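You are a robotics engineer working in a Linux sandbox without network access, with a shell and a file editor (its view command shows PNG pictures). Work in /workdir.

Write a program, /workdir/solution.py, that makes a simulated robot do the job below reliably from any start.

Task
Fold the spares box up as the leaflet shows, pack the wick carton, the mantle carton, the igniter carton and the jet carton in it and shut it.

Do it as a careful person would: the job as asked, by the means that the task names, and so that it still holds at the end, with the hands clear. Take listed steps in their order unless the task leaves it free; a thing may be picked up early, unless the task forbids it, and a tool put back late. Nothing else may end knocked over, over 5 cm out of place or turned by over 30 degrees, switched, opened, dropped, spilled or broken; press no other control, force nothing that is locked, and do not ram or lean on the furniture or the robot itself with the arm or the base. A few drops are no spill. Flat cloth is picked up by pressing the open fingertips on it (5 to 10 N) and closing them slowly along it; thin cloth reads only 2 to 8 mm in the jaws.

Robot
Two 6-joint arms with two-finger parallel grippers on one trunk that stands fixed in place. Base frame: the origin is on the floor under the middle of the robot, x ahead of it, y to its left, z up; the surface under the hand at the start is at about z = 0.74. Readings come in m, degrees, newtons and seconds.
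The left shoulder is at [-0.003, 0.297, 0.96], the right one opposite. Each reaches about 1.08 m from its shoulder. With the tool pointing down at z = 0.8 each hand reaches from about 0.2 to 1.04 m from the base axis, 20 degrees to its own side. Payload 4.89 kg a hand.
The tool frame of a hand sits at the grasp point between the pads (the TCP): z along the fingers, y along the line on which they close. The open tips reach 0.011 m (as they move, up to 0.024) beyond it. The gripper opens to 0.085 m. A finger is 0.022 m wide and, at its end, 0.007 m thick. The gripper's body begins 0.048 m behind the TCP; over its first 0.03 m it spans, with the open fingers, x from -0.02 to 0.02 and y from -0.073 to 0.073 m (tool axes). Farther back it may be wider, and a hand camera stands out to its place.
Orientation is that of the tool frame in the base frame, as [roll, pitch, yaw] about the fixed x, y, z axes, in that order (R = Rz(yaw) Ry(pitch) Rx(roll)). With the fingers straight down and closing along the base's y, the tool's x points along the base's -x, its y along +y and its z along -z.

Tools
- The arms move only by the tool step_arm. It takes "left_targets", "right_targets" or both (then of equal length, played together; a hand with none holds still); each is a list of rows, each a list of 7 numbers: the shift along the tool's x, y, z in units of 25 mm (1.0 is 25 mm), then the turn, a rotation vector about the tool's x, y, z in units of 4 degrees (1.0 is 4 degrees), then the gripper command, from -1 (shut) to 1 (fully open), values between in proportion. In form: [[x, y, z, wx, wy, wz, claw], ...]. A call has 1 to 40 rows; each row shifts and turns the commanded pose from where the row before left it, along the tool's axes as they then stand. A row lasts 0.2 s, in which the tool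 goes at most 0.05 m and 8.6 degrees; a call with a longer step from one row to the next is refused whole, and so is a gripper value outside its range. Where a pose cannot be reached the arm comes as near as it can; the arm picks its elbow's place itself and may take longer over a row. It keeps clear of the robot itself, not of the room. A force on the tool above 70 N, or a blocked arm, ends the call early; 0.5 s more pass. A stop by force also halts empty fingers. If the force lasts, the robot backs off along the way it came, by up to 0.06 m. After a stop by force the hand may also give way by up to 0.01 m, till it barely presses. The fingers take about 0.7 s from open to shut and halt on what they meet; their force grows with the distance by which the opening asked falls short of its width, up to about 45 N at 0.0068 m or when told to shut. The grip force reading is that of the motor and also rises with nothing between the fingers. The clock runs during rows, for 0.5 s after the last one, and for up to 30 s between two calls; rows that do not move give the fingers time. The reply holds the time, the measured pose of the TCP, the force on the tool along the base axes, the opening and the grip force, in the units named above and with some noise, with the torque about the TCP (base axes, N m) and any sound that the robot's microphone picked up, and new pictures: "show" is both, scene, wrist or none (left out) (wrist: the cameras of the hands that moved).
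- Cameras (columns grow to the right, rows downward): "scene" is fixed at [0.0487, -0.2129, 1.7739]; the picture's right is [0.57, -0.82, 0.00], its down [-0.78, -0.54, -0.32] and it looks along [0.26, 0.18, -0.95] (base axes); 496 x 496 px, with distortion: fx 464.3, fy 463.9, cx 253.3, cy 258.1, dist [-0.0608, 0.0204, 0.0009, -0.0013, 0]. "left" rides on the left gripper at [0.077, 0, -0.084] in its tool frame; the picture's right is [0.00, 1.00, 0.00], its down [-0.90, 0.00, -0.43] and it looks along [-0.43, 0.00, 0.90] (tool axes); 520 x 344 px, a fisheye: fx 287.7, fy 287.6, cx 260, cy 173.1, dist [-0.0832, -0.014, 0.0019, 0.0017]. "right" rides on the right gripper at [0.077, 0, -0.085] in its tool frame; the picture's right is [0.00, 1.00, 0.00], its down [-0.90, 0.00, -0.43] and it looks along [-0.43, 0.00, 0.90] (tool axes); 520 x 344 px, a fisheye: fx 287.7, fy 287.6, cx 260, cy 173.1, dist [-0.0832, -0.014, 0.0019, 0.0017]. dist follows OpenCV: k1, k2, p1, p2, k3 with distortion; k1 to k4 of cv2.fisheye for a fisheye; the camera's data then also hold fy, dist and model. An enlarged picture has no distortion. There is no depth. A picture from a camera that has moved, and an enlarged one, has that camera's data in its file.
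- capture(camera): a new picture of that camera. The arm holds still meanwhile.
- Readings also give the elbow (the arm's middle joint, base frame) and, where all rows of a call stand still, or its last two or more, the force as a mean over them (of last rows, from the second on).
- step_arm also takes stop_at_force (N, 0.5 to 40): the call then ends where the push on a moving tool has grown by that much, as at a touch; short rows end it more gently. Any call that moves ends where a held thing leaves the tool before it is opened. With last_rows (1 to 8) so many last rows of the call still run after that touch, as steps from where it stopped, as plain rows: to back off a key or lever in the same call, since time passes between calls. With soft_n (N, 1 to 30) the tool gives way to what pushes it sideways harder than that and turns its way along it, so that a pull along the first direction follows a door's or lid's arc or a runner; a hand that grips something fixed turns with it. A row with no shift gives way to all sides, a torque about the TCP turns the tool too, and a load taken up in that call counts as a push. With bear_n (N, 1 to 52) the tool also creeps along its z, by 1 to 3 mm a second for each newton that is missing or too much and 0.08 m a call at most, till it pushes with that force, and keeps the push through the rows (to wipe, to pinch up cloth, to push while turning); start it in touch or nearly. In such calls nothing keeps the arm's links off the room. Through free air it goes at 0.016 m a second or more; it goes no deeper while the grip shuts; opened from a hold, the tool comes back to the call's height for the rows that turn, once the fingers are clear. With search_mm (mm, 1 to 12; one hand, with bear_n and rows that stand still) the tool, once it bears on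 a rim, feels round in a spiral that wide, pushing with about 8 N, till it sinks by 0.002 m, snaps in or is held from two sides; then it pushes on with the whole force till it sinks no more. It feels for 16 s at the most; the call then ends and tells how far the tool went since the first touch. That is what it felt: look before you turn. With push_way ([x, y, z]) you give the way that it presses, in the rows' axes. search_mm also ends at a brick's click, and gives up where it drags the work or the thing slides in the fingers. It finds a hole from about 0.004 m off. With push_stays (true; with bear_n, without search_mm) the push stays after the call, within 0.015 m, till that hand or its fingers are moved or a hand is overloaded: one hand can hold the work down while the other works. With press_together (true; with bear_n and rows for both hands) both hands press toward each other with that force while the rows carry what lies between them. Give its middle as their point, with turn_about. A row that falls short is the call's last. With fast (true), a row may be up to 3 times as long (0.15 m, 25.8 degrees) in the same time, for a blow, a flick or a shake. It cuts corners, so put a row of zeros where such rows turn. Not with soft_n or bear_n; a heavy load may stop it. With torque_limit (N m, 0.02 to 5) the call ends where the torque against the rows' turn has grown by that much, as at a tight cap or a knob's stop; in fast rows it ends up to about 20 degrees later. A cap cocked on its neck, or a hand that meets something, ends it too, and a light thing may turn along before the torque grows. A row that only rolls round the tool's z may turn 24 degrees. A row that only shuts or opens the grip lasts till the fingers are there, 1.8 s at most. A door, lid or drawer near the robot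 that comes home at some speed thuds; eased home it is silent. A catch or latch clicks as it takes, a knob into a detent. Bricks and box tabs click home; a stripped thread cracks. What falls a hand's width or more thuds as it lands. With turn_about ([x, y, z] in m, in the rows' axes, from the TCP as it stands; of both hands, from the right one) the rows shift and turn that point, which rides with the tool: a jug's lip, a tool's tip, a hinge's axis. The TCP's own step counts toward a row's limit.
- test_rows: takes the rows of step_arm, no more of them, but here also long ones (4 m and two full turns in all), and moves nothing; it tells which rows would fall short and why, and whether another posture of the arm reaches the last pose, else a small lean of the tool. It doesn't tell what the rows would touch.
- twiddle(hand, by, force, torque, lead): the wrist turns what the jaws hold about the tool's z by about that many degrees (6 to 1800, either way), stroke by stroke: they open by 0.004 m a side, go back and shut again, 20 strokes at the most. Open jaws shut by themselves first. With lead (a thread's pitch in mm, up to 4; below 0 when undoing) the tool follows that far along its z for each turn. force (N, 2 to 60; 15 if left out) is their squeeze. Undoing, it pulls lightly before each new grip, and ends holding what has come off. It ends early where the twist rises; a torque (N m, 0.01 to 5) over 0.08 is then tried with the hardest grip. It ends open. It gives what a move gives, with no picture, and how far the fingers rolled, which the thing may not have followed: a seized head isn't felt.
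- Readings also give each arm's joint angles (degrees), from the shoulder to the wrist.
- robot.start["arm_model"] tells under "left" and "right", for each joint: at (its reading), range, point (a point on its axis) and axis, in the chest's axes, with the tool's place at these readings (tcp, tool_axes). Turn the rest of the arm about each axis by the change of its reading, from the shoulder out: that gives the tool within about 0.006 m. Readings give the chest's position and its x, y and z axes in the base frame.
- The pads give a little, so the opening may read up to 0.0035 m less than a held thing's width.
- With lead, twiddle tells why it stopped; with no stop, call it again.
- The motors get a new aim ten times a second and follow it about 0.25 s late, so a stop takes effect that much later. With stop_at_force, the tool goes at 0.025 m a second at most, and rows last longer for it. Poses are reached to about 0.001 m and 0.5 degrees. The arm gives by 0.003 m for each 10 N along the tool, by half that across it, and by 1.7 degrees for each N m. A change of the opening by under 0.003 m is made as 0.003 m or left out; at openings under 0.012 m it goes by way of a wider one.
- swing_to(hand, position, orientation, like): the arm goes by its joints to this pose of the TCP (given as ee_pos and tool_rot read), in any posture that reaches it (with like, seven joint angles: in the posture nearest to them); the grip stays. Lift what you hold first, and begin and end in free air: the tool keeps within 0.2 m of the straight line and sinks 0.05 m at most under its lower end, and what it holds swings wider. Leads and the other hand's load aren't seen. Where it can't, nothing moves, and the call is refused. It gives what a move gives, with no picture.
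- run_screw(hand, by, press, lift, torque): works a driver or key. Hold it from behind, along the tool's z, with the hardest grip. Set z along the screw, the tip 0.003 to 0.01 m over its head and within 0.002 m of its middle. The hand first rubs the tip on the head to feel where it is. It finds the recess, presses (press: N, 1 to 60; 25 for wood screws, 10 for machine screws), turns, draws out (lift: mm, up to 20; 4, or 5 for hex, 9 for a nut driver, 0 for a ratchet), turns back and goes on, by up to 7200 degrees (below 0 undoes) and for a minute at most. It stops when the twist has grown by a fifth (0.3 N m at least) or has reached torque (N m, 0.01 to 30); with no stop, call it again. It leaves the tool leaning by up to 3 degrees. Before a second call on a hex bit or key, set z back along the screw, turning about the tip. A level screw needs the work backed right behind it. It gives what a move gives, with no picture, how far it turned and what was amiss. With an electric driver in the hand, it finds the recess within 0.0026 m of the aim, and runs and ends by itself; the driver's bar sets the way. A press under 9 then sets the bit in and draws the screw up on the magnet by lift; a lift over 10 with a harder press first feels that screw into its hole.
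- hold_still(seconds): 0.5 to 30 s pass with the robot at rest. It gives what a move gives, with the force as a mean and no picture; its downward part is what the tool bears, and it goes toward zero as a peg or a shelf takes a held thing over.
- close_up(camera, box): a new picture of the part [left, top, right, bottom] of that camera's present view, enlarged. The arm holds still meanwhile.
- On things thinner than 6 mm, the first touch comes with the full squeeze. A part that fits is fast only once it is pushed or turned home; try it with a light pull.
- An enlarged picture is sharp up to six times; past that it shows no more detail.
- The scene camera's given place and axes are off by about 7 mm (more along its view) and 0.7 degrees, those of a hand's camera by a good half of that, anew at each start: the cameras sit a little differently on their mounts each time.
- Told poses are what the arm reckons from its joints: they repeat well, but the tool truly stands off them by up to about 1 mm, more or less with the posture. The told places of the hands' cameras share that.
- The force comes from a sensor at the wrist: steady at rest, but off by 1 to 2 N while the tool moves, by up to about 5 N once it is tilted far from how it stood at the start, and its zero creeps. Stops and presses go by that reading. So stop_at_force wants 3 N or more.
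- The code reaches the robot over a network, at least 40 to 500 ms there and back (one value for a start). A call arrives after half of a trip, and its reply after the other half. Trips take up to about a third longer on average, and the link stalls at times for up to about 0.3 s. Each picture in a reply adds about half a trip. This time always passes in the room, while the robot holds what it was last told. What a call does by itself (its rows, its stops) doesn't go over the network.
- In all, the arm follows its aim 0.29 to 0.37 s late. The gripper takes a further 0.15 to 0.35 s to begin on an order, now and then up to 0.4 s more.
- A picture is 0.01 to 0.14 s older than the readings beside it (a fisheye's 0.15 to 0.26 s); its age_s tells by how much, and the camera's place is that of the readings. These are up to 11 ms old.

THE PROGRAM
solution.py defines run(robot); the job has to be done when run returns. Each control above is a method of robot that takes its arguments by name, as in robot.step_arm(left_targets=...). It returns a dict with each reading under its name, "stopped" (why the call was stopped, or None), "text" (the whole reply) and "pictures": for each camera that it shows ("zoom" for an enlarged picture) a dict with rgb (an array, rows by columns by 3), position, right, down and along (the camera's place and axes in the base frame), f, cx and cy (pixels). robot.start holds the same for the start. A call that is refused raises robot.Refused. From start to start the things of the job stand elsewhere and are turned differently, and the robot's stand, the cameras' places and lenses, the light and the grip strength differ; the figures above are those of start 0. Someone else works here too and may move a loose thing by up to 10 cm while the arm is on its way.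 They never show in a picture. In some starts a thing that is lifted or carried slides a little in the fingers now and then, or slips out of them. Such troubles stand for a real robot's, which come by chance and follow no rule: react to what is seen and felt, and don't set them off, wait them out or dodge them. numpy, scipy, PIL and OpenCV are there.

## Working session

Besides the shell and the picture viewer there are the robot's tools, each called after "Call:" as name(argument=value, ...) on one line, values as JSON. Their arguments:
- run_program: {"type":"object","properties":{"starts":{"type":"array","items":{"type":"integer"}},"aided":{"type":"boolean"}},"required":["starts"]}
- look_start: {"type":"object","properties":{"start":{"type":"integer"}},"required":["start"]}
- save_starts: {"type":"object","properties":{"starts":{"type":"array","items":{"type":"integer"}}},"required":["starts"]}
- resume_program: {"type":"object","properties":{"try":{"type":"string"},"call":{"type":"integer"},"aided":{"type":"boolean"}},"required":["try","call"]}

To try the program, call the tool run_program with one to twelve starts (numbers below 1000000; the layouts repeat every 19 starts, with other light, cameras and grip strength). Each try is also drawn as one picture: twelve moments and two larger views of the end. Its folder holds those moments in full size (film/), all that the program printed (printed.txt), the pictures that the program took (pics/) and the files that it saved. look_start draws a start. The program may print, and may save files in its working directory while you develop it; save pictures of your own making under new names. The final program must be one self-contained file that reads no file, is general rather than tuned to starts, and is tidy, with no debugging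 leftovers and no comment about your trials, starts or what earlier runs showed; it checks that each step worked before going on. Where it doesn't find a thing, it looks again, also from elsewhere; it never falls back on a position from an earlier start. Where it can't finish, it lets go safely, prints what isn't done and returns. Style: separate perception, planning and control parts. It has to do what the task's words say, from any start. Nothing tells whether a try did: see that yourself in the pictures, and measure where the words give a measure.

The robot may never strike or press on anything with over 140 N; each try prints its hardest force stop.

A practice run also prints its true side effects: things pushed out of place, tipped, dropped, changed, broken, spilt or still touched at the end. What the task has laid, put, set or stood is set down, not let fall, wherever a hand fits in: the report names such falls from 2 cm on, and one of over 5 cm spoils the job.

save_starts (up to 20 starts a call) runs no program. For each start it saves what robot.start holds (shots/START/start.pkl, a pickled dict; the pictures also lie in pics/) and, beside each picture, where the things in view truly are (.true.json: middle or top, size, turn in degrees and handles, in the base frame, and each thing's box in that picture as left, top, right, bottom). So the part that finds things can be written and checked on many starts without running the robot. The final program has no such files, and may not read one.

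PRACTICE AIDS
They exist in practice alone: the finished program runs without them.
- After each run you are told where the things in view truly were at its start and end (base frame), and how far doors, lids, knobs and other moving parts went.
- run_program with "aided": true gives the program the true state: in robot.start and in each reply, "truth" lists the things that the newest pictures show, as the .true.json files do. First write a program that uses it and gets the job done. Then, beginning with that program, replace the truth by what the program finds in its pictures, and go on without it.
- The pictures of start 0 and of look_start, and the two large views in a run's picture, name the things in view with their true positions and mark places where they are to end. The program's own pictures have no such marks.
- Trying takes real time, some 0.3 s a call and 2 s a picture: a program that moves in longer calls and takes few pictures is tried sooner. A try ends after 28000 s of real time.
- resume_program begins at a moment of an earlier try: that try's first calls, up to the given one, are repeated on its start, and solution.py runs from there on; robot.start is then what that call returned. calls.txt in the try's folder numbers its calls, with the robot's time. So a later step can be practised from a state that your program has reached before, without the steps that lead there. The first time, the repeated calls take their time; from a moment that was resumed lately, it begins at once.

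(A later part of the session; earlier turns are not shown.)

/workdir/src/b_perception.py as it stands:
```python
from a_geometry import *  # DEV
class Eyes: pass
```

```bash
cd /workdir; cat src/d_control.py src/e_job.py
```

```text
from c_planning import *  # DEV


# ======================================================================================
# Control: rows for the arms, and moves that go by the felt force
# ======================================================================================

class Hands:
    """Drives both hands through poses in the base frame and keeps track of what they were told."""
    ROWS_A_CALL = 40
    TURN_A_ROW = 7.5

    def __init__(self, robot):
        self.robot = robot
        self.reply = robot.hold_still(seconds=.5)
        self.aims = {hand: self.pose(hand) for hand in HANDS}
        self.holds = {}     # for a hand that presses the card down: the aim that gives its force
        self.sounds = ""

    def pose(self, hand):
        R = Rotation.from_euler("xyz", self.reply[hand + "_tool_rot"], degrees=True).as_matrix()
        return Pose(np.array(self.reply[hand + "_ee_pos"]), R, min(self.reply[hand + "_finger_gap"], FULL_GAP))

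    def force(self, hand):
        return np.array(self.reply[hand + "_contact_force"])

    def settle(self, hand):
        """Takes the measured pose for the told one. In free air this cancels the arm's small standing error."""
        self.aims[hand] = self.pose(hand).opened(self.aims[hand].gap)

    def wait(self, seconds):
        self.reply = self.robot.hold_still(seconds=seconds)

    def picture(self, camera):
        return self.robot.capture(camera=camera)["pictures"][camera]

    def rows(self, paths, step):
        """Rows through the paths' poses, and for each row the number of the pose that it heads for."""
        rows, heads_for, now = {hand: [] for hand in paths}, [], dict(self.aims)
        for i, goals in enumerate(zip(*paths.values())):
            legs = {hand: (goal.p - now[hand].p, Rotation.from_matrix(now[hand].R.T @ goal.R).as_rotvec())
                    for hand, goal in zip(paths, goals)}
            count = max(max(int(np.linalg.norm(shift) / step - 1e-6), int(np.degrees(np.linalg.norm(spin)) / self.TURN_A_ROW))
                        for shift, spin in legs.values()) + 1
            for (hand, (shift, spin)), goal in zip(legs.items(), goals):
                for j in range(count):
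                    R = now[hand].R @ Rotation.from_rotvec(spin * j / count).as_matrix()
                    row = [*(shift @ R / count / .025), *(np.degrees(spin) / count / 4), 2 * goal.gap / FULL_GAP - 1]
                    rows[hand].append([float(value) for value in row])
                now[hand] = goal
            heads_for += [i] * count
        return rows, heads_for

    def move(self, step=.03, rest=2, guard=None, **paths):
        """Goes through the poses given for each hand. With `guard` it stops at that force and returns True."""
        for _ in range(8):
            rows, heads_for = self.rows({hand: path + path[-1:] * rest for hand, path in paths.items()}, step)
            for first in range(0, len(heads_for), self.ROWS_A_CALL):
                part = {hand + "_targets": rows[hand][first:first + self.ROWS_A_CALL] for hand in rows}
                self.reply = self.robot.step_arm(**part, **({"stop_at_force": guard} if guard else {}))
                self.sounds += "".join(re.findall(r"heard:.*", self.reply["text"]))
                stop, short = self.reply["stopped"], "out of reach" in self.reply["text"]
                if stop or short:
                    break
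            self.aims.update({hand: path[-1] for hand, path in paths.items()})
            if not stop and not short:
                return False
            self.after_stop(HANDS if stop else paths, moving=paths)
            if short:
                raise Trouble("an arm fell short of its pose")
            if "held thing left" not in stop:
                if guard:
                    return True
                raise Trouble(stop)
            # Card that slides off an open finger is taken for a lost hold: go on from there.
            row = re.search(r"row (\d+)", stop)
            done = heads_for[min(first + int(row.group(1)), len(heads_for)) - 1] if row else 0
            paths = {hand: path[min(done, len(path) - 1):] for hand, path in paths.items()}
        raise Trouble("the move was stopped again and again")

    def after_stop(self, halted, moving):
        """A stop resets the arms' aims to where they stand, so a hand that held the card must press anew."""
        for hand in halted:
            self.settle(hand)
        for hand in set(halted) & set(self.holds) - set(moving):
            self.move(step=.004, **{hand: [self.holds[hand]]})

    def grip(self, hand, gap):
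        """Sets the opening and returns what it then measures."""
        self.move(rest=4, **{hand: [self.aims[hand].opened(gap)]})
        return self.reply[hand + "_finger_gap"]

    def approach(self, hand, *poses):
        """Goes carefully to a pose close to something, where no touch is expected."""
        if self.move(guard=7, **{hand: list(poses)}):
            raise Trouble(f"the {hand} hand met something on its way")
        self.settle(hand)

    def press(self, hand, pose, force):
        """Presses down with that force at the pose, without pushing sideways, and keeps on pressing."""
        self.move(**{hand: [pose.shifted(.05 * Z)]}, rest=0)
        self.approach(hand, pose.shifted(.006 * Z))
        zero, depth = self.force(hand), .003
        for _ in range(5):
            self.move(step=.003, rest=3, **{hand: [pose.shifted(-depth * Z)]})
            felt = self.force(hand) - zero
            if felt[2] > force - 3:
                self.holds[hand] = self.aims[hand].shifted(felt * vec(1, 1, 0) / 4500)
                self.move(**{hand: [self.holds[hand]]})
                return
            depth += min((force - felt[2]) / max(felt[2] / depth, 2000), .008)
        raise Trouble(f"the {hand} hand found nothing to press on")

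    def lift_off(self, hand, height):
        """Takes the load off a hand and raises it straight up by that much."""
        self.holds.pop(hand, None)
        here = self.pose(hand).opened(self.aims[hand].gap)
        self.move(**{hand: [here.shifted(.001 * Z), here.shifted(.006 * Z), here.shifted(height * Z)]})
        self.settle(hand)

    def lever_up(self, hand, lever, place, until=48):
        """Levers a flat panel up. Returns the box's place, corrected by where the edge was felt."""
        out, radius = place.axes @ lever.out, lever.length + .006

        def go(*poses, step=.004):
            self.move(step=step, **{hand: [place.pose(pose) for pose in poses]})
            return self.force(hand) - zero

        self.move(**{hand: [place.pose(lever.beside(radius, .03))]}, rest=0)
        self.approach(hand, place.pose(lever.beside(radius, .003)))
        zero = self.force(hand)
        felt = go(lever.beside(radius, -.0015))[2]
        floor = -.0015 + (felt - 1.5) / 2000 if felt > 1 else 0.
        radius = lever.length - .003
        for _ in range(8):
            felt = go(lever.beside(radius, floor)) @ (out - .4 * Z)
            if felt > lever.push - 1.5:
                break
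            radius -= np.clip((lever.push - felt) / 2400, .0005, .003)
        else:
            raise Trouble("the panel's edge was not felt")
        offset = (self.pose(hand).p - place.pose(lever.beside(lever.length, floor)).p) @ out
        if go(*lever.lift(radius, floor, until), step=.03) @ out < 1.5:
            raise Trouble("the panel's edge slipped off the finger")
        return place.shifted(offset * lever.out)
from d_control import *  # DEV
from b_perception import *  # DEV


# ======================================================================================
# The job
# ======================================================================================

class Job:
    TRIES = 3

    def __init__(self, robot):
        self.hands = Hands(robot)
        self.scene = Scene()
        self.eyes = Eyes()
        self.held = None    # the pose, in the box's frame, of the hand that holds the card down

    # ---------------------------------------------------------------- getting about

    @property
    def box(self):
        return self.scene.box

    def go(self, hand, poses, **options):
        """Moves a hand through poses given in the box's frame."""
        return self.hands.move(**{hand: [self.box.place.pose(pose) for pose in poses]}, **options)

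    def go_both(self, left, right, **options):
        place = self.box.place
        self.hands.move(left=[place.pose(pose) for pose in left], right=[place.pose(pose) for pose in right], **options)

    def travel(self, hand, goal):
        """Moves a hand through free air; the other hand makes way if it has to and may."""
        hands, other = self.hands, OTHER[hand]
        if other not in hands.holds and room_between(Arm(hand, goal), Arm(other, hands.pose(other))) < ENOUGH_ROOM:
            self.park(other)
        hands.move(step=.045, **{hand: free_path(self.scene, hand, hands.aims[hand], goal, hands.pose(other))})
        hands.settle(hand)

    def park(self, hand):
        hands = self.hands
        if np.linalg.norm(hands.aims[hand].p - PARKED[hand].p) > .01:
            self.rise(hand)
            path = free_path(self.scene, hand, hands.aims[hand], PARKED[hand], hands.pose(OTHER[hand]))
            hands.move(step=.045, **{hand: path})
            hands.settle(hand)

    def rise(self, hand):
        """Takes a hand straight up out of the work, if it is in it."""
        here, other = self.hands.pose(hand), OTHER[hand]
        height = TABLE + .1 - here.p[2]
        if height > .01:
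            room = room_between(Arm(hand, here.shifted(height * Z)), Arm(other, self.hands.pose(other)))
            if room < ENOUGH_ROOM and self.hands.pose(other).p[2] > TABLE + .09:
                self.park(other)
            self.hands.lift_off(hand, height)

    def hold(self, hand, pose, force):
        """Has a hand press the card down at a pose in the box's frame."""
        if hand in self.hands.holds and np.allclose(pose.p, self.held.p) and np.allclose(pose.R, self.held.R):
            return
        self.rise(hand)
        self.travel(hand, self.box.place.pose(pose.shifted(.08 * Z)))
        self.hands.press(hand, self.box.place.pose(pose), force)
        self.held = pose

    def let_go(self):
        for hand in list(self.hands.holds):
            self.rise(hand)
        self.held = None

    # ---------------------------------------------------------------- looking

    def view(self, hand, pose):
        self.travel(hand, pose)
        return self.eyes.view(hand, self.hands.picture(hand), {h: self.hands.pose(h) for h in HANDS})

    def look(self, hand, *panels):
        """Finds the box's place, and the angles of these panels, with a hand's camera."""
        other = OTHER[hand]
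        self.rise(hand)
        if other not in self.hands.holds:
            self.park(other)
        points = self.box.place.point(self.box.spheres()[::3, :3])
        poses = ranked_viewpoints(self.scene, hand, self.hands.pose(other), points, self.box.place.yaw)
        self.scene.box = self.eyes.fit_box(self.view(hand, poses[0]), self.box, panels)

    def survey(self):
        for hand in HANDS:
            self.hands.lift_off(hand, max(1.09 - self.hands.pose(hand).p[2], .01))
        self.park("left")
        views = [self.view("right", viewpoint(vec(x, y, TABLE), azimuth, .48, tilt))
                 for x, y, azimuth, tilt in ((.45, -.15, 180, 5), (.45, .1, 200, 5))]
        self.park("right")
        views += [self.view("left", viewpoint(vec(.45, .22, TABLE), 180, .48, 5))]
        self.eyes.survey(self.scene, views)
        for hand in HANDS:
            self.park(OTHER[hand])
            middle, views = self.box.place.point(vec(0, .06, 0)), []
            for azimuth, distance, tilt in ((180, .34, 5), (115, .36, 25), (270, .36, 25), (200, .3, 35)):
                pose = viewpoint(middle, azimuth, distance, tilt)
                if air_room(self.scene, hand, pose, PARKED[OTHER[hand]]) > ENOUGH_ROOM:
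                    views.append(self.view(hand, pose))
            self.scene.box = self.eyes.calibrate(views, self.box)

    # ---------------------------------------------------------------- making room

    def raised_sides(self):
        return [side for side in SIDES if abs(self.box.angles[side] - 90) < 20]

    def room_here(self, steps):
        return min(step_room(step, np.array([self.box.place]), self.scene.blocks())[0] for step in steps)

    def make_room(self, steps):
        """Slides the box, if the first of the steps needs it, to where all of them can be done."""
        for _ in range(3):
            if self.room_here(steps[:1]) > ENOUGH_ROOM or not self.raised_sides():
                break
            place, room = choose_place(self.scene, steps, self.raised_sides())
            if room < ENOUGH_ROOM and len(steps) > 1:
                place, room = choose_place(self.scene, steps[:1], self.raised_sides())
            if room < self.room_here(steps[:1]) + .002:
                break
            self.slide(place)

    def slide(self, place):
        """Slides the box over the table by a raised side."""
        way, _ = best_way(list(slide_ways(self.raised_sides())), [self.box.place, place], self.scene.blocks())
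        hand, (side, azimuth) = way.hand, way.path
        self.let_go()
        self.look(hand)
        self.travel(hand, self.box.place.pose(side_pinch(side, azimuth, .08, .04)))
        self.hands.approach(hand, self.box.place.pose(side_pinch(side, azimuth, .01, .04)))
        if not .0005 < self.hands.grip(hand, 0) < .008:
            raise Trouble("the side was not caught between the fingers")
        start, end = np.array(self.box.place), np.array(place)
        pinch = side_pinch(side, azimuth, .0105, 0)
        self.hands.move(step=.012, **{hand: [Place(*at).pose(pinch) for at in np.linspace(start, end, 15)]})
        self.scene.box = replace(self.box, place=place)
        self.hands.grip(hand, .03)
        self.look(hand)

    def prepare(self, step, force, later=()):
        """Gets the box to lie right and be held for a step, and takes a last look. Returns the way to do it."""
        self.make_room([step, *later])
        way, room = best_way(WAYS[step], [self.box.place], self.scene.blocks(), self.held)
        if room < -.003:
            raise Trouble(f"no room to work on the {step}")
        if way.hand in self.hands.holds:
            self.park(way.hand)
        before = self.held
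        self.hold(OTHER[way.hand], way.hold, force)
        if self.held is not before:
            self.look(way.hand)
        return way

    # ---------------------------------------------------------------- folding

    def crease(self, hand, lever, peak, dwell):
        """Levers a flat panel up and bends it past the angle at which it is to stay, as card springs back."""
        self.travel(hand, self.box.place.pose(lever.above()))
        self.scene.box = replace(self.box, place=self.hands.lever_up(hand, lever, self.box.place))
        self.go(hand, [lever.bend(angle) for angle in np.linspace(80, peak, 8)], step=.006)
        self.hands.wait(dwell)
        self.go(hand, [lever.bend(angle) for angle in np.linspace(peak, 58, 6)] + [lever.bend(58).shifted(.06 * Z)])

    def fold_side(self, name, later):
        way = self.prepare(name, 40, later)
        self.crease(way.hand, way.path, PEAKS[name], 6)
        ears = {name.replace("side", end): -35 for end in ("front ear", "back ear")}
        self.scene.box = self.box.bent({name: 90, **ears})
        self.look(way.hand, name, *ears)

    def fold_ear(self, name, later):
        way = self.prepare(name, 40 if name in FRONT_EARS else 20, later)
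        hand, sweep = way.hand, way.path
        self.travel(hand, self.box.place.pose(sweep.above()))
        self.hands.approach(hand, self.box.place.pose(sweep.at(sweep.START)))
        self.go(hand, [sweep.at(angle) for angle in np.linspace(sweep.START + 10, sweep.PEAK, 20)])
        self.hands.wait(4)
        self.go(hand, [sweep.at(angle) for angle in np.linspace(sweep.PEAK, 70, 6)] + [sweep.at(70, .08)])
        self.scene.box = self.box.bent({name: 84})
        self.look(hand, name, name.replace("front ear", "side").replace("back ear", "side"))

    def fold_front(self):
        way = self.prepare("front wall", 40)
        hand, roll = way.hand, way.path
        self.travel(hand, self.box.place.pose(roll.above()))
        self.scene.box = replace(self.box, place=self.hands.lever_up(hand, roll, self.box.place, until=50))
        self.go(hand, roll.upright() + roll.top_over(), step=.004)
        self.go(hand, roll.inner_down()[:1])
        self.go(hand, roll.inner_down()[1:], step=.004)
        self.go(hand, [roll.straddle(.009, .024, .0115)], step=.002, rest=5)
        for height, middle in ((.011, .0092), (.013, .0072), (.015, .0052), (.017, .0047)):
            self.go(hand, [roll.straddle(height, 0, middle)], step=.002, rest=1)
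            if self.hands.pose(hand).gap < .012:
                break
        self.go(hand, [roll.straddle(.011, 0, .005)], step=.002)
        self.hands.grip(hand, .03)
        self.hands.lift_off(hand, .06)
        self.hands.grip(hand, 0)
        self.hands.sounds = ""
        self.go(hand, [roll.on_top(.055)])
        self.go(hand, [roll.on_top(.03)], guard=24)
        self.scene.box = self.box.bent(dict.fromkeys(("front wall", "wall top", "inner wall") + FRONT_EARS + SIDES, 90))
        self.look(hand, "front wall")

    def fold_lid_panels(self):
        self.let_go()
        self.make_room(["lid panels"])
        way, room = best_way(WAYS["lid panels"], [self.box.place], self.scene.blocks())
        self.park("right")
        self.hold("left", Rock.lid_press, 25)
        self.look("right")
        self.travel("right", self.box.place.pose(Rock.swing(0, -.012).shifted(.08 * Z)))
        self.hands.approach("right", self.box.place.pose(Rock.swing(0, -.012)))
        self.go("right", [Rock.swing(0)], step=.004)
        self.go("right", [Rock.swing(angle) for angle in np.linspace(2, Rock.PEAK, 30)], step=.008)
        self.hands.wait(6)
        self.go("right", [Rock.swing(angle) for angle in range(85, 25, -5)] + [Rock.swing(30, -.04)], step=.008)
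        self.scene.box = replace(self.box, rocked=True).bent({"back wall": 35})
        self.look("right", "back wall")
        self.hold("right", way.hold, 38)
        self.look("left")
        for name, lever in way.path.items():
            self.crease("left", lever, PEAKS[name], 6 if name == "flap" else 1)
            self.scene.box = self.box.bent({name: 100 if name == "flap" else 50})
            self.look("left", name)
        self.travel("left", self.box.place.pose(Rock.on_lid(0, .08)))
        self.go("left", [Rock.on_lid(0, -.001)], step=.015)
        self.hands.lift_off("right", .15)
        self.held = None
        angle = self.box.angles["back wall"]
        self.hands.holds["left"] = self.hands.aims["left"]
        self.travel("right", self.box.place.pose(Rock.on_bottom(angle + 50)))
        self.go("right", [Rock.on_bottom(angle + 20), Rock.on_bottom(angle - 3)], step=.01)
        self.go_both([Rock.on_lid(a) for a in np.linspace(0, angle, 15)],
                     [Rock.on_bottom(a) for a in np.linspace(angle - 3, 0, 15)])
        self.go("left", [Rock.on_lid(a) for a in np.linspace(angle, angle + 20, 6)])
        self.scene.box = replace(self.box, rocked=False)
        self.hands.lift_off("left", .08)
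        self.look("right", "back wall")

    # ---------------------------------------------------------------- packing and shutting

    def pack(self, name):
        width = CARTONS[name][1]
        self.park("left")
        carton = self.scene.cartons[name].place
        view = self.view("right", viewpoint(carton.origin, 180, .22))
        carton = self.eyes.find_carton(view, name)
        azimuth = 180 + wrap(carton.yaw, 180) - carton.yaw
        del self.scene.cartons[name]
        self.travel("right", carton.pose(carton_grasp(name, azimuth, .08, width + .02)))
        self.hands.approach("right", carton.pose(carton_grasp(name, azimuth, .0135, width + .02)))
        gap = width - SQUEEZE[name]
        self.hands.grip("right", gap)
        self.hands.move(right=[carton.pose(carton_grasp(name, azimuth, .07, gap))])
        self.go("right", [carton_grasp(name, 180, .07, gap, SPOTS[name])])
        self.go("right", [carton_grasp(name, 180, .006, gap, SPOTS[name])], step=.015)
        self.hands.grip("right", width + .007)
        self.rise("right")

    def shut(self):
        self.make_room(["shut"])
        self.look("right", "back wall")
        hands, place = self.hands, self.box.place
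        self.travel("right", place.pose(Shut.pinch(z=.1)))
        hands.approach("right", place.pose(Shut.pinch()))
        hands.grip("right", 0)
        hands.holds["right"] = hands.aims["right"]
        carry = Shut.carry(self.box.angles["back wall"] - 7)
        self.travel("left", place.pose(carry[0].shifted(vec(0, .04, .1))))
        self.go("left", [carry[0].shifted(.04 * Y), carry[0].shifted(.02 * Y)])
        self.go("left", carry, step=.01)
        self.go("left", [Shut.behind(Shut.RIDGE, .1827), Shut.far_wing(Shut.RIDGE, Shut.WIDE)], step=.004)
        hands.holds = {"left": hands.aims["left"]}
        self.scene.box = self.box.bent({"back wall": 90, "lid": Shut.RIDGE - 90})
        hands.grip("right", .02)
        self.go("right", Shut.let_go())
        self.travel("right", place.pose(Shut.near_wing(Shut.RIDGE, .14).shifted(.04 * Z)))
        self.go("right", [Shut.near_wing(Shut.RIDGE, Shut.WIDE)], step=.01)
        hands.holds = {}
        for stations, step in (([(Shut.RIDGE, Shut.TIGHT)], .002), ([(Shut.ENTERED, Shut.TIGHT)], .004),
                               ([(Shut.ENTERED, Shut.WIDE)], .004)):
            self.go_both([Shut.far_wing(*s) for s in stations], [Shut.near_wing(*s) for s in stations], step=step)
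        self.scene.box = self.box.bent({"lid": Shut.ENTERED - 90, **dict.fromkeys(WINGS, 90)})
        self.go("right", [Shut.near_wing(Shut.ENTERED, .15).shifted(.05 * Z)])
        self.park("right")
        self.go("left", [Shut.behind(angle, .168) for angle in range(152, 190, 4)], guard=12)
        hands.wait(3)
        self.scene.box = self.box.bent({"lid": 90})
        self.hands.lift_off("left", .08)
        self.look("right", "lid")

    def steps(self):
        """The steps in the leaflet's order, each with its name."""
        yield "find the things", self.survey
        first, second = sorted(SIDES, key=lambda side: -self.room_here([side]))
        tray = [first, second, *BACK_EARS, *FRONT_EARS, "front wall"]
        for i, name in enumerate(tray[:-1]):
            fold = self.fold_side if name in SIDES else self.fold_ear
            yield f"fold the {name}", lambda: fold(name, tray[i + 1:])
        yield "fold the front wall", self.fold_front
        yield "fold the back wall, the wings and the flap", self.fold_lid_panels
        for name in CARTONS:
            yield f"pack the {name} carton", lambda: self.pack(name)
        yield "shut the lid", self.shut
        for hand in HANDS:
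            self.park(hand)


SQUEEZE = {"igniter": .003, "wick": .0045, "mantle": .006, "jet": .02}


def run(robot):
    job = Job(robot)
    for name, step in job.steps():
        step()
```

```bash
cd /workdir; cat dev/harness.py; cat dev/dry.py; cat dev/layouts.py; cat dev/cam.py; cat solution.py; ls runs/041_start1; ls runs/041_start1/views | wc -l
```

```text
"""Development wrapper: logs every call, saves pictures with the truth, checkpoints the job's state."""
import sys,os,pickle,time,traceback,glob,builtins
sys.path[:0]=['/workdir/src','/workdir/dev']
import e_job,d_control,c_planning
from e_job import *
import layouts
LOG=open('log.txt','a')
def log(*a): LOG.write(' '.join(str(x) for x in a)+'\n'); LOG.flush()
fm=lambda v,k=1:'('+','.join(f'{x*k:.1f}' for x in v)+')'
NAMES={'lid flap':'flap','left lid wing':'left wing','right lid wing':'right wing'}
SH={'right side':'RS','left side':'LS','right front ear':'RF','left front ear':'LF','right back ear':'RB','left back ear':'LB','front wall':'FW','wall top':'WT','inner wall':'IW','back wall':'BW','lid':'LID','flap':'FL','left wing':'LW','right wing':'RW'}
class Spy:
    def __init__(s,robot): s.r=robot; s.n=0; s.T={}; s.fresh={}; s.start=robot.start; s.Refused=robot.Refused; s.job=None; s.take(robot.start); s.clock=0
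    def take(s,r):
        if r.get('truth'): s.fresh={t['name']:t for t in r['truth']}; s.T.update(s.fresh)
        s.clock=r.get('clock',0)
    def __getattr__(s,name):
        def call(**kw):
            r=getattr(s.r,name)(**kw); s.n+=1; s.take(r)
            if name=='step_arm':
                fr=[f for f in traceback.extract_stack()[:-1] if 'src/' in f.filename and f.name not in('move','go','go_both','<lambda>')]
                o=f"#{s.n} "+'.'.join(f.name for f in fr[-2:])+f':{fr[-1].lineno}' if fr else f'#{s.n}'
                for h in HANDS:
                    F=np.array(r[h+'_contact_force'])
                    if h+'_targets' in kw:
                        p=np.array(r[h+'_ee_pos']); p=s.job.box.place.local(p) if s.job and s.job.box else p
                        o+=f" {h[0].upper()}[{len(kw[h+'_targets'])}] p={fm(p,1000)} F={fm(F)} g={r[h+'_finger_gap']*1000:.1f}/{r[h+'_grip_force']:.0f}"
                    elif np.linalg.norm(F)>6: o+=f" |{h[0]}F={fm(F)}"
                ex=[l[:150] for l in r['text'].split('\n') if l.startswith('heard') or 'out of reach' in l]
                log(o,(r['stopped'] or '')[:70],*ex)
            return r
        return call
def true_angles(T): return {NAMES.get(n[11:],n[11:]):t['now'] for n,t in T.items() if 'now' in t}
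def true_box(spy,box):
    box=box.bent(true_angles(spy.fresh)); Fr=box.frames(); A=[];Q=[]
    for n,t in spy.fresh.items():
        k=NAMES.get(n[11:],n[11:])
        if 'pivot' in t and (k in('back wall','lid','flap')+WINGS if box.rocked else True):
            R,tt=Fr[k]; A.append((R@PANELS[k].hinge+tt)[:2]); Q.append(t['pivot'][:2])
    if len(A)<3: return box
    A=np.array(A);Q=np.array(Q); a=A-A.mean(0);q=Q-Q.mean(0)
    yaw=np.degrees(np.arctan2((a[:,0]*q[:,1]-a[:,1]*q[:,0]).sum(),(a*q).sum()))
    return replace(box,place=Place(*(Q.mean(0)-turn(Z,yaw)[:2,:2]@A.mean(0)),yaw))
def show(b): return f"({b.place.x:.4f},{b.place.y:.4f},{b.place.yaw:.1f}) "+' '.join(f"{v}={b.angles[k]:.0f}" for k,v in SH.items() if abs(b.angles[k])>=.5)
def record(spy,hand,picture,poses):
    os.makedirs('views',exist_ok=True); b=spy.job.box
    d=dict(hand=hand,picture={**picture,'rgb':cv2.imencode('.png',picture['rgb'])[1]},poses={h:tuple(p) for h,p in poses.items()},truth=spy.fresh,step=spy.step,
           guess=b and (tuple(b.place),b.angles,b.rocked),caller=[f.name for f in traceback.extract_stack() if 'src/' in f.filename])
    pickle.dump(d,open(f'views/{spy.n:04d}.pkl','wb'))
class TruthEyes:
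    def __init__(s,spy): s.spy=spy
    def view(s,hand,picture,poses): record(s.spy,hand,picture,poses)
    def survey(s,scene,views):
        k=int(os.getcwd().split('start')[-1]) if 'start' in os.getcwd() else None
        T=s.spy.T; c=np.array(T['spares box']['centre'][:2]); k=min(range(19),key=lambda k:np.linalg.norm(np.array(layouts.truth(k)['spares box']['centre'][:2])-c))
        scene.__dict__.update(layouts.true_scene(k,{**layouts.truth(k),**T}).__dict__); scene.box=true_box(s.spy,scene.box)
    def calibrate(s,views,box): return true_box(s.spy,box)
    def fit_box(s,view,box,panels):
        b=true_box(s.spy,box); log('     TRUE',show(b),'moved',fm(box.place.local(b.place.origin)[:2],1000),'' if all(any(NAMES.get(n[11:],n[11:])==p for n in s.spy.fresh) for p in panels) else 'STALE'); return b
    def find_carton(s,view,name): t=s.spy.T[name+' carton']; return Place(*t['centre'][:2],t['yaw'])
def timed(mod,name):
    f=getattr(mod,name)
    def g(*a,**k):
        t=time.time(); r=f(*a,**k); dt=time.time()-t
        if name=='choose_place': log('   PLACE',a[1][0],fm(r[0][:2],1000),round(r[0][2],1),'room',round(r[1]*1000),f'{dt:.0f}s')
        elif name=='best_way': log('   WAY',[w is r[0] for w in a[0]].index(True),'room',round(r[1]*1000))
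        elif dt>1: log('   slow',name,round(dt,1))
        return r
    setattr(mod,name,g)
for n in('choose_place','best_way','free_path'): timed(e_job,n)
def main(robot,aided_eyes=True,resume=None,stop_before=None,patch=None):
    spy=Spy(robot); job=Job(spy); spy.job=job; t0=time.time(); skip=None
    if resume:
        st=pickle.load(open(glob.glob('/workdir/runs/'+resume[0]+'*/state_%d.pkl'%resume[1])[0],'rb')); skip=st['step']; spy.n+=resume[1]; spy.T.update(st['T'])
        job.__dict__.update(st['job']); job.hands.aims=st['aims']; job.hands.holds=st['holds']
    if aided_eyes: job.eyes=TruthEyes(spy)
    if patch: patch(job,spy)
    try:
        for name,step in job.steps():
            if skip and name!=skip: continue
            skip=None; spy.step=name
            if stop_before and stop_before in name: break
            log(f'=== {name} (call {spy.n}, clock {spy.clock:.0f}, real {time.time()-t0:.0f})')
            pickle.dump(dict(step=name,T=spy.T,aims=job.hands.aims,holds=job.hands.holds,job={k:v for k,v in job.__dict__.items() if k not in('hands','eyes') or k=='eyes' and not aided_eyes}),open(f'state_{spy.n}.pkl','wb'))
            step()
    except Exception as e:
        log(traceback.format_exc()); print('FAILED',spy.step,repr(e))
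    log(f'=== end (call {spy.n}, clock {spy.clock:.0f}, real {time.time()-t0:.0f})')
"""Kinematic dry run of the job (no physics): finds planning failures and plain bugs."""
import sys,os,time,traceback; os.makedirs('/tmp/dry%d'%os.getpid(),exist_ok=True); os.chdir('/tmp/dry%d'%os.getpid())
sys.path[:0]=['/workdir/dev']
import harness; from harness import *
class Mock:
    class Refused(Exception): pass
    def __init__(s,k):
        s.start=layouts.start(k); s.clock=0; s.worst=(1,''); s.calls=0
        s.P={h:Pose(np.array(s.start[h+'_ee_pos']),Rotation.from_euler('xyz',s.start[h+'_tool_rot'],degrees=True).as_matrix(),.085) for h in HANDS}
    def frames(s):
        f=sys._getframe(); o={}
        while f: o.setdefault(f.f_code.co_name,f.f_locals); f=f.f_back
        return o
    def reply(s,stopped=None):
        r={'text':'heard: click, click','stopped':stopped,'clock':s.clock}; fr=s.frames(); s.calls+=1
        for h,p in s.P.items():
            F=np.zeros(3); gap=p.gap
            if 'press' in fr and fr['press']['hand']==h: F[2]=max(0,(fr['press']['pose'].p-p.p)[2])*3000
            if 'lever_up' in fr and fr['lever_up']['hand']==h and 'go' in fr and 'floor' in fr['lever_up']: F=fr['lever_up']['out']*14
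            if gap==0 and 'slide' in fr: gap=.003
            if gap==0 and ('fold_front' in fr or 'shut' in fr or 'pinch_home' in fr): gap=.0095
            r.update({h+'_ee_pos':p.p,h+'_tool_rot':Rotation.from_matrix(p.R).as_euler('xyz',degrees=True),h+'_finger_gap':gap,h+'_contact_force':F,h+'_grip_force':15})
        return r
    def hold_still(s,seconds): s.clock+=seconds; return s.reply()
    def capture(s,camera): return {**s.reply(),'pictures':{camera:None}}
    def step_arm(s,stop_at_force=None,**kw):
        n={len(v) for v in kw.values()}; assert len(n)==1 and 0<max(n)<=40; L={h:[] for h in HANDS}
        for i in range(max(n)):
            for h in HANDS:
                if h+'_targets' in kw:
                    q=np.array(kw[h+'_targets'][i]); p=s.P[h]; assert np.linalg.norm(q[:3])<=2 and np.linalg.norm(q[3:6])*4<=8.6 and abs(q[6])<=1,q
                    s.P[h]=Pose(p.p+p.R@q[:3]*.025,p.R@Rotation.from_rotvec(np.radians(q[3:6]*4)).as_matrix(),round((q[6]+1)/2*.085,5))
                L[h].append(s.P[h])
        A=[Arm(h,stack(L[h])) for h in HANDS]; sc=s.frames().get('main',{})['job'].scene; bl=[b for b in (sc.leaflet,) if b]
        for tag,v in (('between',room_between(*A).min()),*[(h,own_room(a,bl).min()) for h,a in zip(HANDS,A)]):
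            if v<s.worst[0]: s.worst=(round(float(v),4),tag,[f'{f.name}:{f.lineno}' for f in traceback.extract_stack() if 'e_job' in f.filename][:3])
        s.clock+=.2*max(n)+.7
        return s.reply('touch' if stop_at_force and stop_at_force>10 else None)
class DryEyes(harness.TruthEyes):
    def view(s,*a): pass
    def survey(s,scene,views): scene.__dict__.update(layouts.true_scene(K).__dict__); s.sc=layouts.true_scene(K)
    def calibrate(s,views,box): harness.log('calib views',len(views)); return box
    def fit_box(s,view,box,panels): return box
    def find_carton(s,view,name): return s.sc.cartons[name].place
harness.TruthEyes=DryEyes
for K in map(int,sys.argv[1:]):
    harness.LOG=open(f'/tmp/dry_{K}.txt','w'); m=Mock(K); t=time.time(); harness.main(m)
    print(K,'calls',m.calls,'clock',round(m.clock),'cpu',round(time.time()-t),m.worst,'slides',open(f'/tmp/dry_{K}.txt').read().count('PLACE'),flush=True)
import json,glob,pickle,numpy as np
def truth(k):
    T={}
    for f in glob.glob(f'/workdir/shots/{k}/pics/*.true.json'):
        for t in json.load(open(f))['things']: T[t['name']]=t
    return T
def start(k): return pickle.load(open(f'/workdir/shots/{k}/start.pkl','rb'))
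EDGE=[.185,.254,.236,.227,.21,.224,.19,.272,.293,.245,.22,.185,.248,.19,.176,.23,.22,.224,.33]
def true_scene(k,T=None):
    from a_geometry import Scene,Box,Place,Block,CARTONS,LEAFLET_WIDTH,LEAFLET_DEPTH,LEAFLET_HEIGHT,LEAFLET_LEAN,BOARD_SIZE
    T=T or truth(k%19); P=lambda t:Place(*t['centre'][:2],t['yaw'])
    lf=T.get('spares box leaflet',{'centre':[.762,-.045],'yaw':-88})
    C={n:Block(P(T[n+' carton']),CARTONS[n],.028) for n in CARTONS if n+' carton' in T}
    if 'spares board' in T: b=P(T['spares board'])
    else:
        c=np.array([x.place for x in C.values()]); b=Place(*((np.array(C['wick'].place[:2])+C['jet'].place[:2])/2),c[0,2])
    return Scene(Box(P(T['spares box'])),Block(P(lf),(LEAFLET_WIDTH,.193),LEAFLET_HEIGHT,LEAFLET_LEAN),Block(b,BOARD_SIZE,.011),C,EDGE[k%19])
import numpy as np,cv2
def project(cam,P):
    P=np.asarray(P,float); d=P-cam['position']; x,y,z=d@cam['right'],d@cam['down'],d@cam['along']
    m=cam.get('model'); k=cam.get('dist')
    if m=='fisheye':
        r=np.hypot(x,y)+1e-12; t=np.arctan2(r,z); t2=t*t; s=t*(1+t2*(k[0]+t2*(k[1]+t2*(k[2]+t2*k[3]))))/r; a,b=x*s,y*s
    else:
        a,b=x/z,y/z
        if m=='radial':
            r2=a*a+b*b; s=1+r2*(k[0]+r2*(k[1]+r2*k[4])); a,b=a*s+2*k[2]*a*b+k[3]*(r2+2*a*a),b*s+k[2]*(r2+2*b*b)+2*k[3]*a*b
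    return np.stack([cam['cx']+cam['f']*a,cam['cy']+cam.get('fy',cam['f'])*b],-1)
def rectify(cam,o,u,v,ur,vr,res):
    U,Vv=np.meshgrid(np.arange(ur[0],ur[1],res),np.arange(vr[0],vr[1],res))
    q=project(cam,o+U[...,None]*u+Vv[...,None]*v).astype(np.float32)
    return cv2.remap(cam['rgb'],q[...,0],q[...,1],cv2.INTER_CUBIC)
def grid(im,ur,vr,res,step=0.01):
    im=im.copy()
    for a in np.arange(np.ceil(ur[0]/step)*step,ur[1],step):
        x=int(round((a-ur[0])/res)); im[::4,min(x,im.shape[1]-1)]=(0,255,0); cv2.putText(im,f'{a*1000:.0f}',(x-8,10),0,0.33,(255,0,255),1)
    for a in np.arange(np.ceil(vr[0]/step)*step,vr[1],step):
        y=int(round((a-vr[0])/res)); im[min(y,im.shape[0]-1),::4]=(0,255,0); cv2.putText(im,f'{a*1000:.0f}',(0,y+3),0,0.33,(255,0,255),1)
    return im
def ray(cam,uv):
    uv=np.asarray(uv,float); a=(uv[...,0]-cam['cx'])/cam['f']; b=(uv[...,1]-cam['cy'])/cam.get('fy',cam['f']); m=cam.get('model'); k=cam.get('dist')
    if m=='fisheye':
        r=np.hypot(a,b)+1e-12; t=r.copy()
        for _ in range(12): t2=t*t; t=r/(1+t2*(k[0]+t2*(k[1]+t2*(k[2]+t2*k[3]))))
        x,y,z=a/r*np.sin(t),b/r*np.sin(t),np.cos(t)
    else:
        x,y,z=a,b,np.ones_like(a)
        if m=='radial':
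            for _ in range(8): r2=x*x+y*y; s=1+r2*(k[0]+r2*(k[1]+r2*k[4])); x,y=(a-2*k[2]*x*y-k[3]*(r2+2*x*x))/s,(b-k[2]*(r2+2*y*y)-2*k[3]*x*y)/s
    return x[...,None]*cam['right']+y[...,None]*cam['down']+z[...,None]*cam['along']
def on_plane(cam,uv,z):
    d=ray(cam,uv); return cam['position']+d*((z-cam['position'][2])/d[...,2])[...,None]
import sys; sys.path.insert(0,'/workdir/dev')
import harness
def run(robot): harness.main(robot)
calls.txt
film
film.png
log.txt
pics
printed.txt
solution.py
state_1.pkl
state_104.pkl
state_111.pkl
state_134.pkl
state_225.pkl
state_235.pkl
state_245.pkl
state_255.pkl
state_265.pkl
state_28.pkl
state_49.pkl
state_62.pkl
state_80.pkl
state_87.pkl
views
38
```

```bash
cd /workdir; awk '/=== pack the igniter/,0' runs/041_start1/log.txt | cut -c1-220 | head -120
```

```text
=== pack the igniter carton (call 225, clock 0, real 912)
#226 view.travel:37 R[20] p=(17.9,-354.0,127.9) F=(0.0,0.0,0.0) g=85.3/0 
#228 pack.travel:37 R[15] p=(-1.9,-357.3,101.7) F=(-0.2,-0.3,0.6) g=52.4/0 
#229 pack.approach:95 R[5] p=(-1.8,-357.4,36.1) F=(-0.2,-0.1,0.9) g=52.4/0 
#230 pack.grip:90 R[5] p=(-1.6,-357.3,36.3) F=(-0.3,-0.3,0.6) g=31.6/6 
#231 pack:258 R[4] p=(-2.0,-357.1,92.0) F=(-0.4,0.1,-0.4) g=31.6/6 
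#232 pack:259 R[16] p=(-1.5,56.1,90.2) F=(-0.8,-0.1,0.3) g=31.6/6 
#233 pack:260 R[7] p=(-1.6,56.0,27.4) F=(-0.3,-0.9,3.4) g=31.6/7 
#234 pack.grip:90 R[5] p=(-1.6,56.0,25.9) F=(-1.1,-0.1,0.3) g=39.2/0 
#235 rise.lift_off:118 R[7] p=(-3.0,56.4,98.1) F=(-0.5,-0.5,0.0) g=39.2/0 
=== pack the wick carton (call 235, clock 726, real 944)
#236 view.travel:37 R[19] p=(152.5,-324.8,128.9) F=(-0.3,0.1,-0.2) g=84.8/0 
#238 pack.travel:37 R[15] p=(134.7,-327.3,102.4) F=(-0.2,-0.1,0.6) g=46.0/0 
#239 pack.approach:95 R[5] p=(134.0,-327.5,36.0) F=(-0.7,-0.2,0.9) g=46.0/0 
#240 pack.grip:90 R[5] p=(134.1,-327.5,36.1) F=(-0.3,-0.3,0.8) g=25.6/12 
#241 pack:258 R[4] p=(133.3,-327.4,92.2) F=(-0.5,-0.2,-1.0) g=25.6/11 
#242 pack:259 R[15] p=(4.4,10.1,92.8) F=(-0.7,-0.1,-0.2) g=25.6/11 
#243 pack:260 R[7] p=(4.4,10.0,28.8) F=(-0.6,-0.1,0.1) g=25.6/12 
#244 pack.grip:90 R[5] p=(4.4,10.0,28.9) F=(-0.8,-0.1,0.6) g=33.2/0 
#245 rise.lift_off:118 R[7] p=(3.5,9.9,100.9) F=(-0.7,-0.7,-0.4) g=33.2/0 
=== pack the mantle carton (call 245, clock 755, real 973)
#246 view.travel:37 R[17] p=(88.7,-338.0,127.3) F=(-0.7,0.0,0.1) g=84.8/0 
#248 pack.travel:37 R[15] p=(68.8,-341.6,100.0) F=(-0.4,-0.4,0.7) g=64.0/0 
#249 pack.approach:95 R[5] p=(68.1,-341.1,34.6) F=(-0.4,-0.1,0.4) g=64.0/0 
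#250 pack.grip:90 R[5] p=(68.3,-341.4,33.9) F=(-1.0,0.2,-0.1) g=43.2/14 
#251 pack:258 R[4] p=(68.6,-341.8,90.0) F=(-0.7,0.1,-0.2) g=43.2/15 
#252 pack:259 R[13] p=(32.4,-42.5,89.4) F=(-0.7,-0.8,-0.4) g=43.2/15 
#253 pack:260 R[7] p=(32.5,-42.3,25.9) F=(-0.5,-0.7,0.1) g=43.2/15 
#254 pack.grip:90 R[5] p=(32.5,-42.3,25.9) F=(-0.6,-0.3,0.5) g=51.6/0 
#255 rise.lift_off:118 R[7] p=(32.0,-42.6,98.7) F=(-0.7,0.1,0.2) g=51.6/0 
=== pack the jet carton (call 255, clock 783, real 1002)
#256 view.travel:37 R[15] p=(-48.5,-369.6,128.8) F=(-0.4,-0.4,0.4) g=85.3/0 
#258 pack.travel:37 R[15] p=(-67.5,-372.8,102.0) F=(-0.9,0.2,0.4) g=56.4/0 
#259 pack.approach:95 R[5] p=(-69.4,-372.5,34.9) F=(0.0,-0.3,0.1) g=56.4/0 
#260 pack.grip:90 R[5] p=(-69.4,-372.6,35.2) F=(-0.2,-0.3,-0.1) g=35.2/30 
#261 pack:258 R[4] p=(-68.1,-372.7,91.8) F=(-0.5,0.1,-0.2) g=35.2/30 
#262 pack:259 R[14] p=(-28.9,-43.1,93.0) F=(-1.0,-0.5,-0.3) g=35.2/30 
#263 pack:260 R[7] p=(-29.0,-42.9,29.7) F=(-0.1,0.0,0.4) g=35.2/30 
#264 pack.grip:90 R[5] p=(-29.0,-42.9,28.6) F=(-0.5,-0.7,0.7) g=43.2/0 
#265 rise.lift_off:118 R[7] p=(-28.1,-43.2,101.5) F=(-0.5,-0.2,0.2) g=43.2/0 
=== shut the lid (call 265, clock 811, real 1027)
   PLACE shut (438.8,171.4) -0.5 room 26 1s
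   WAY 0 room 46
#266 view.travel:37 R[10] p=(25.2,99.1,298.7) F=(-0.6,-0.1,-0.5) g=85.3/0 
     TRUE (0.4708,0.1639,-8.8) RS=90 LS=90 RF=90 LF=90 RB=83 LB=83 FW=89 WT=94 IW=85 BW=29 LID=-2 FL=101 LW=52 RW=52 moved (0.2,0.0) 
#268 slide.travel:37 R[15] p=(-92.0,0.4,100.9) F=(-0.4,-0.3,-0.1) g=40.0/0 
#269 slide.approach:95 R[5] p=(-91.5,0.1,30.5) F=(-0.8,-0.6,0.5) g=40.0/0 
#270 slide.grip:90 R[5] p=(-91.6,0.1,30.6) F=(-1.0,-0.7,0.4) g=2.7/25 
#271 make_room.slide:138 R[17] p=(-122.7,-10.6,33.7) F=(-0.7,-0.3,-1.7) g=2.7/25 
#272 slide.grip:90 R[5] p=(-91.0,-0.1,33.3) F=(-0.5,-0.2,-0.5) g=30.0/0 
#273 rise.lift_off:118 R[7] p=(-90.4,-0.3,100.4) F=(-0.8,-0.4,0.2) g=30.0/0 
#274 view.travel:37 R[15] p=(21.0,97.9,297.4) F=(-0.5,-0.7,-0.4) g=85.3/0 
     TRUE (0.4395,0.1711,-0.7) RS=90 LS=89 RF=90 LF=90 RB=83 LB=83 FW=89 WT=94 IW=85 BW=29 LID=-2 FL=101 LW=52 RW=52 moved (0.7,-0.3) 
#276 view.travel:37 R[3] p=(22.2,98.8,299.8) F=(-0.5,-0.4,0.3) g=85.3/0 
     TRUE (0.4395,0.1711,-0.7) RS=90 LS=89 RF=90 LF=90 RB=83 LB=83 FW=89 WT=94 IW=85 BW=29 LID=-2 FL=101 LW=52 RW=52 moved (0.0,0.0) 
#278 shut.travel:37 R[10] p=(-38.0,-91.8,121.1) F=(-0.4,-0.1,0.5) g=29.6/0 
#279 shut.approach:95 R[5] p=(-35.0,-93.0,47.7) F=(-1.1,-0.4,0.6) g=29.6/0 
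#280 shut.grip:90 R[5] p=(-35.0,-93.0,47.7) F=(-0.4,0.1,0.6) g=9.6/30 
#281 shut.travel:37 L[15] p=(88.1,355.6,163.8) F=(-0.3,-0.6,0.5) g=72.1/0 
#282 shut:274 L[7] p=(87.5,336.3,64.5) F=(-0.3,-0.5,0.0) g=72.1/0 
#283 shut:275 L[40] p=(87.3,71.2,201.1) F=(0.2,0.3,0.9) g=72.4/0 
#284 shut:275 L[13] p=(86.6,15.5,177.1) F=(-0.5,0.4,0.6) g=72.1/0 
#285 shut:276 L[12] p=(86.5,-17.9,183.8) F=(-0.2,0.2,1.0) g=72.4/1 
#286 shut.grip:90 R[5] p=(-35.1,-93.0,47.7) F=(-0.5,-0.7,0.0) g=19.6/0 
#287 shut:280 R[12] p=(-146.9,-159.2,222.4) F=(-0.3,-0.5,0.3) g=19.6/0 
#288 shut.travel:37 R[8] p=(-153.8,-14.7,206.8) F=(-0.5,-0.8,0.5) g=0.0/24 
#289 shut:282 R[7] p=(-125.6,-14.8,167.1) F=(-1.1,0.2,0.2) g=0.0/24 
#290 shut:286 L[17] p=(59.7,-17.5,184.3) F=(8.6,-0.2,1.4) g=75.6/5 R[17] p=(-100.6,-14.7,165.9) F=(-9.8,0.0,-0.4) g=0.0/24 
#291 shut:286 L[17] p=(58.8,-52.7,138.6) F=(5.9,-3.3,4.5) g=75.2/5 R[17] p=(-99.6,-46.7,121.0) F=(-7.2,2.0,-1.3) g=0.0/25 
#292 shut:286 L[10] p=(72.8,-51.8,137.0) F=(-0.7,-0.5,0.7) g=72.4/1 R[10] p=(-113.1,-46.6,122.4) F=(-0.3,-0.3,0.2) g=0.0/24 stopped in row 5 (left hand): the held thing left the tool; the comman
#293 shut:286 L[6] p=(88.2,-52.4,137.1) F=(-0.5,-0.4,0.7) g=72.1/0 R[6] p=(-124.9,-46.7,122.6) F=(-0.3,0.0,0.1) g=0.0/24 
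#294 shut:288 R[5] p=(-163.8,-47.3,173.1) F=(-1.2,0.0,-0.4) g=0.0/24 
#295 shut.park:45 R[24] p=(46.7,-590.8,320.7) F=(-0.8,0.0,-0.1) g=0.0/24 
#296 shut:290 L[12] p=(89.3,-60.6,36.8) F=(0.9,-1.1,3.7) g=73.2/2 stopped in row 10 (left hand): the force on the tool changed by as muc
#298 shut.lift_off:118 L[7] p=(86.5,-61.7,115.9) F=(-0.4,-0.3,-0.4) g=72.4/0 
#299 look.park:45 L[18] p=(77.4,330.1,320.2) F=(0.1,-0.7,-0.1) g=0.0/24 
#300 view.travel:37 R[26] p=(19.5,-0.1,255.4) F=(-0.6,-0.1,-0.1) g=85.3/0 
     TRUE (0.4342,0.2042,2.8) RS=89 LS=89 RF=90 LF=90 RB=83 LB=83 FW=89 WT=92 IW=87 BW=90 LID=89 FL=101 LW=87 RW=87 moved (-5.7,33.1) 
#302 steps.park:45 R[26] p=(17.5,-626.2,319.0) F=(-0.6,-0.1,0.1) g=0.0/15 
=== end (call 302, clock 937, real 1210)
```

View /workdir/runs/041_start1/film.png

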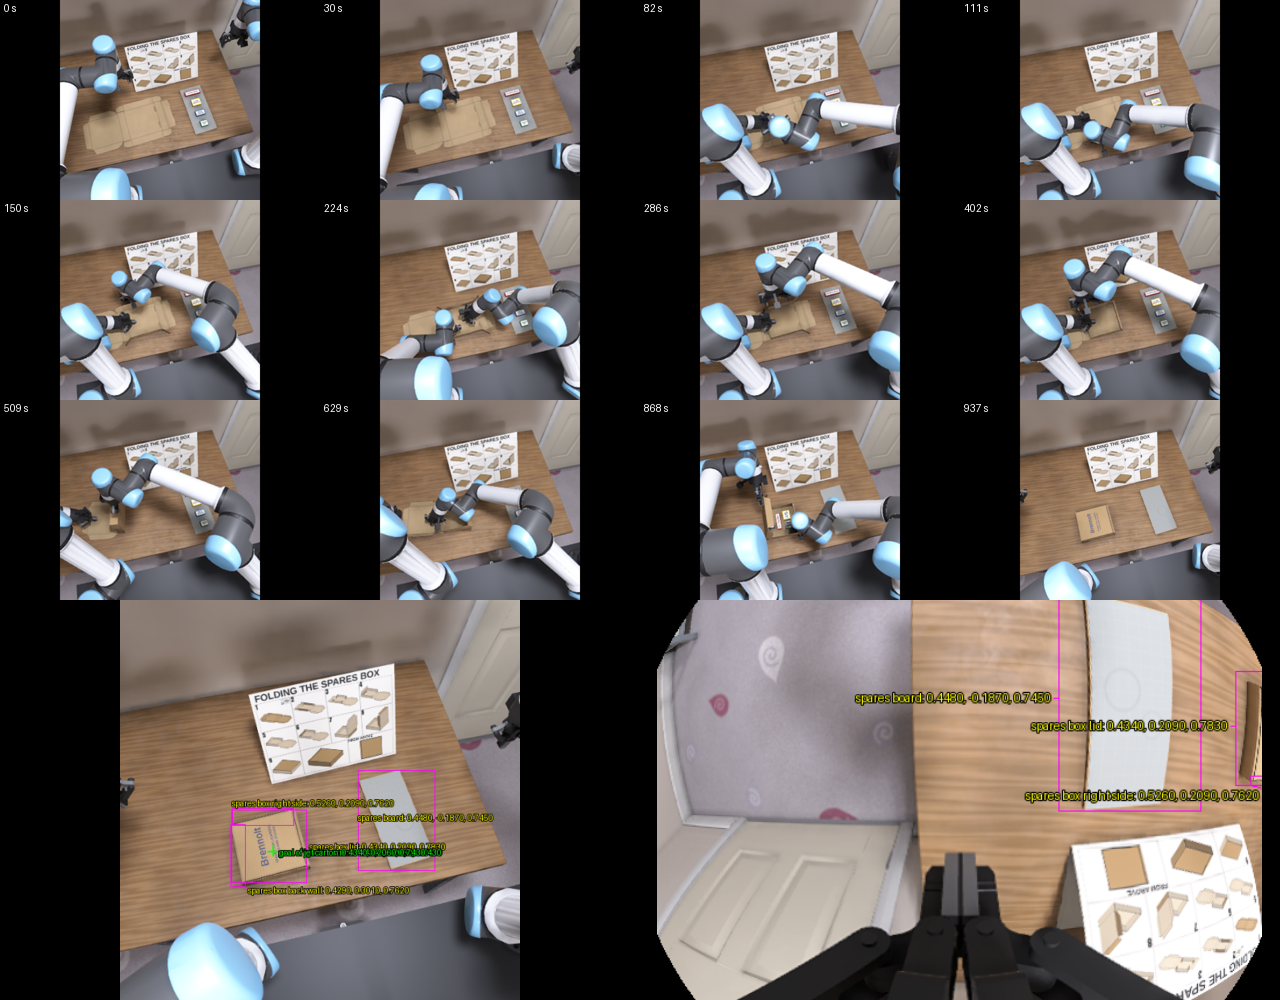

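```bash
cd /workdir; cat runs/041_start1/printed.txt | head -30; grep '===' runs/041_start1/log.txt; head -30 runs/041_start1/calls.txt; nproc; ps aux --sort=-%cpu | head -5
```

```text
=== find the things (call 1, clock 1, real 0)
=== fold the left side (call 28, clock 0, real 61)
=== fold the right side (call 49, clock 0, real 142)
=== fold the left back ear (call 62, clock 0, real 204)
=== fold the right back ear (call 80, clock 0, real 276)
=== fold the left front ear (call 87, clock 0, real 306)
=== fold the right front ear (call 104, clock 0, real 372)
=== fold the front wall (call 111, clock 0, real 408)
=== fold the back wall, the wings and the flap (call 134, clock 0, real 521)
=== pack the igniter carton (call 225, clock 0, real 912)
=== pack the wick carton (call 235, clock 726, real 944)
=== pack the mantle carton (call 245, clock 755, real 973)
=== pack the jet carton (call 255, clock 783, real 1002)
=== shut the lid (call 265, clock 811, real 1027)
=== end (call 302, clock 937, real 1210)
1 1.2 s hold_still
2 3.3 s step_arm
3 5.6 s step_arm
4 9.2 s step_arm
5 12.6 s step_arm
6 13.0 s capture
7 16.9 s step_arm
8 17.3 s capture
9 23.3 s step_arm
10 27.1 s step_arm
11 27.6 s capture
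12 30.3 s step_arm
13 30.7 s capture
14 34.3 s step_arm
15 34.7 s capture
16 40.9 s step_arm
17 41.2 s capture
18 45.0 s step_arm
19 45.4 s capture
20 49.6 s step_arm
21 56.2 s step_arm
22 56.6 s capture
23 60.2 s step_arm
24 60.5 s capture
25 66.8 s step_arm
26 67.1 s capture
27 70.7 s step_arm
28 71.0 s capture
29 75.5 s step_arm
30 76.7 s step_arm
2
USER       PID %CPU %MEM    VSZ   RSS TTY      STAT START   TIME COMMAND
root         1  0.1  0.3  66996 14888 ?        S<Ll Dec30   1:16 /process_api --firecracker-init --addr 0.0.0.0:2024 --max-ws-buffer-size 32768 --block-local-connections --log-vsock-port 5002 --control-vsock-port 5001 --listen-vsock-port 2024 --tcp-readiness-only --auth-required
root      5866  0.0  0.0      0     0 ?        I    Dec30   0:00 [kworker/1:2-cgroup_offline]
root      5827  0.0  0.0      0     0 ?        I    Dec30   0:00 [kworker/0:0-cgroup_release]
```

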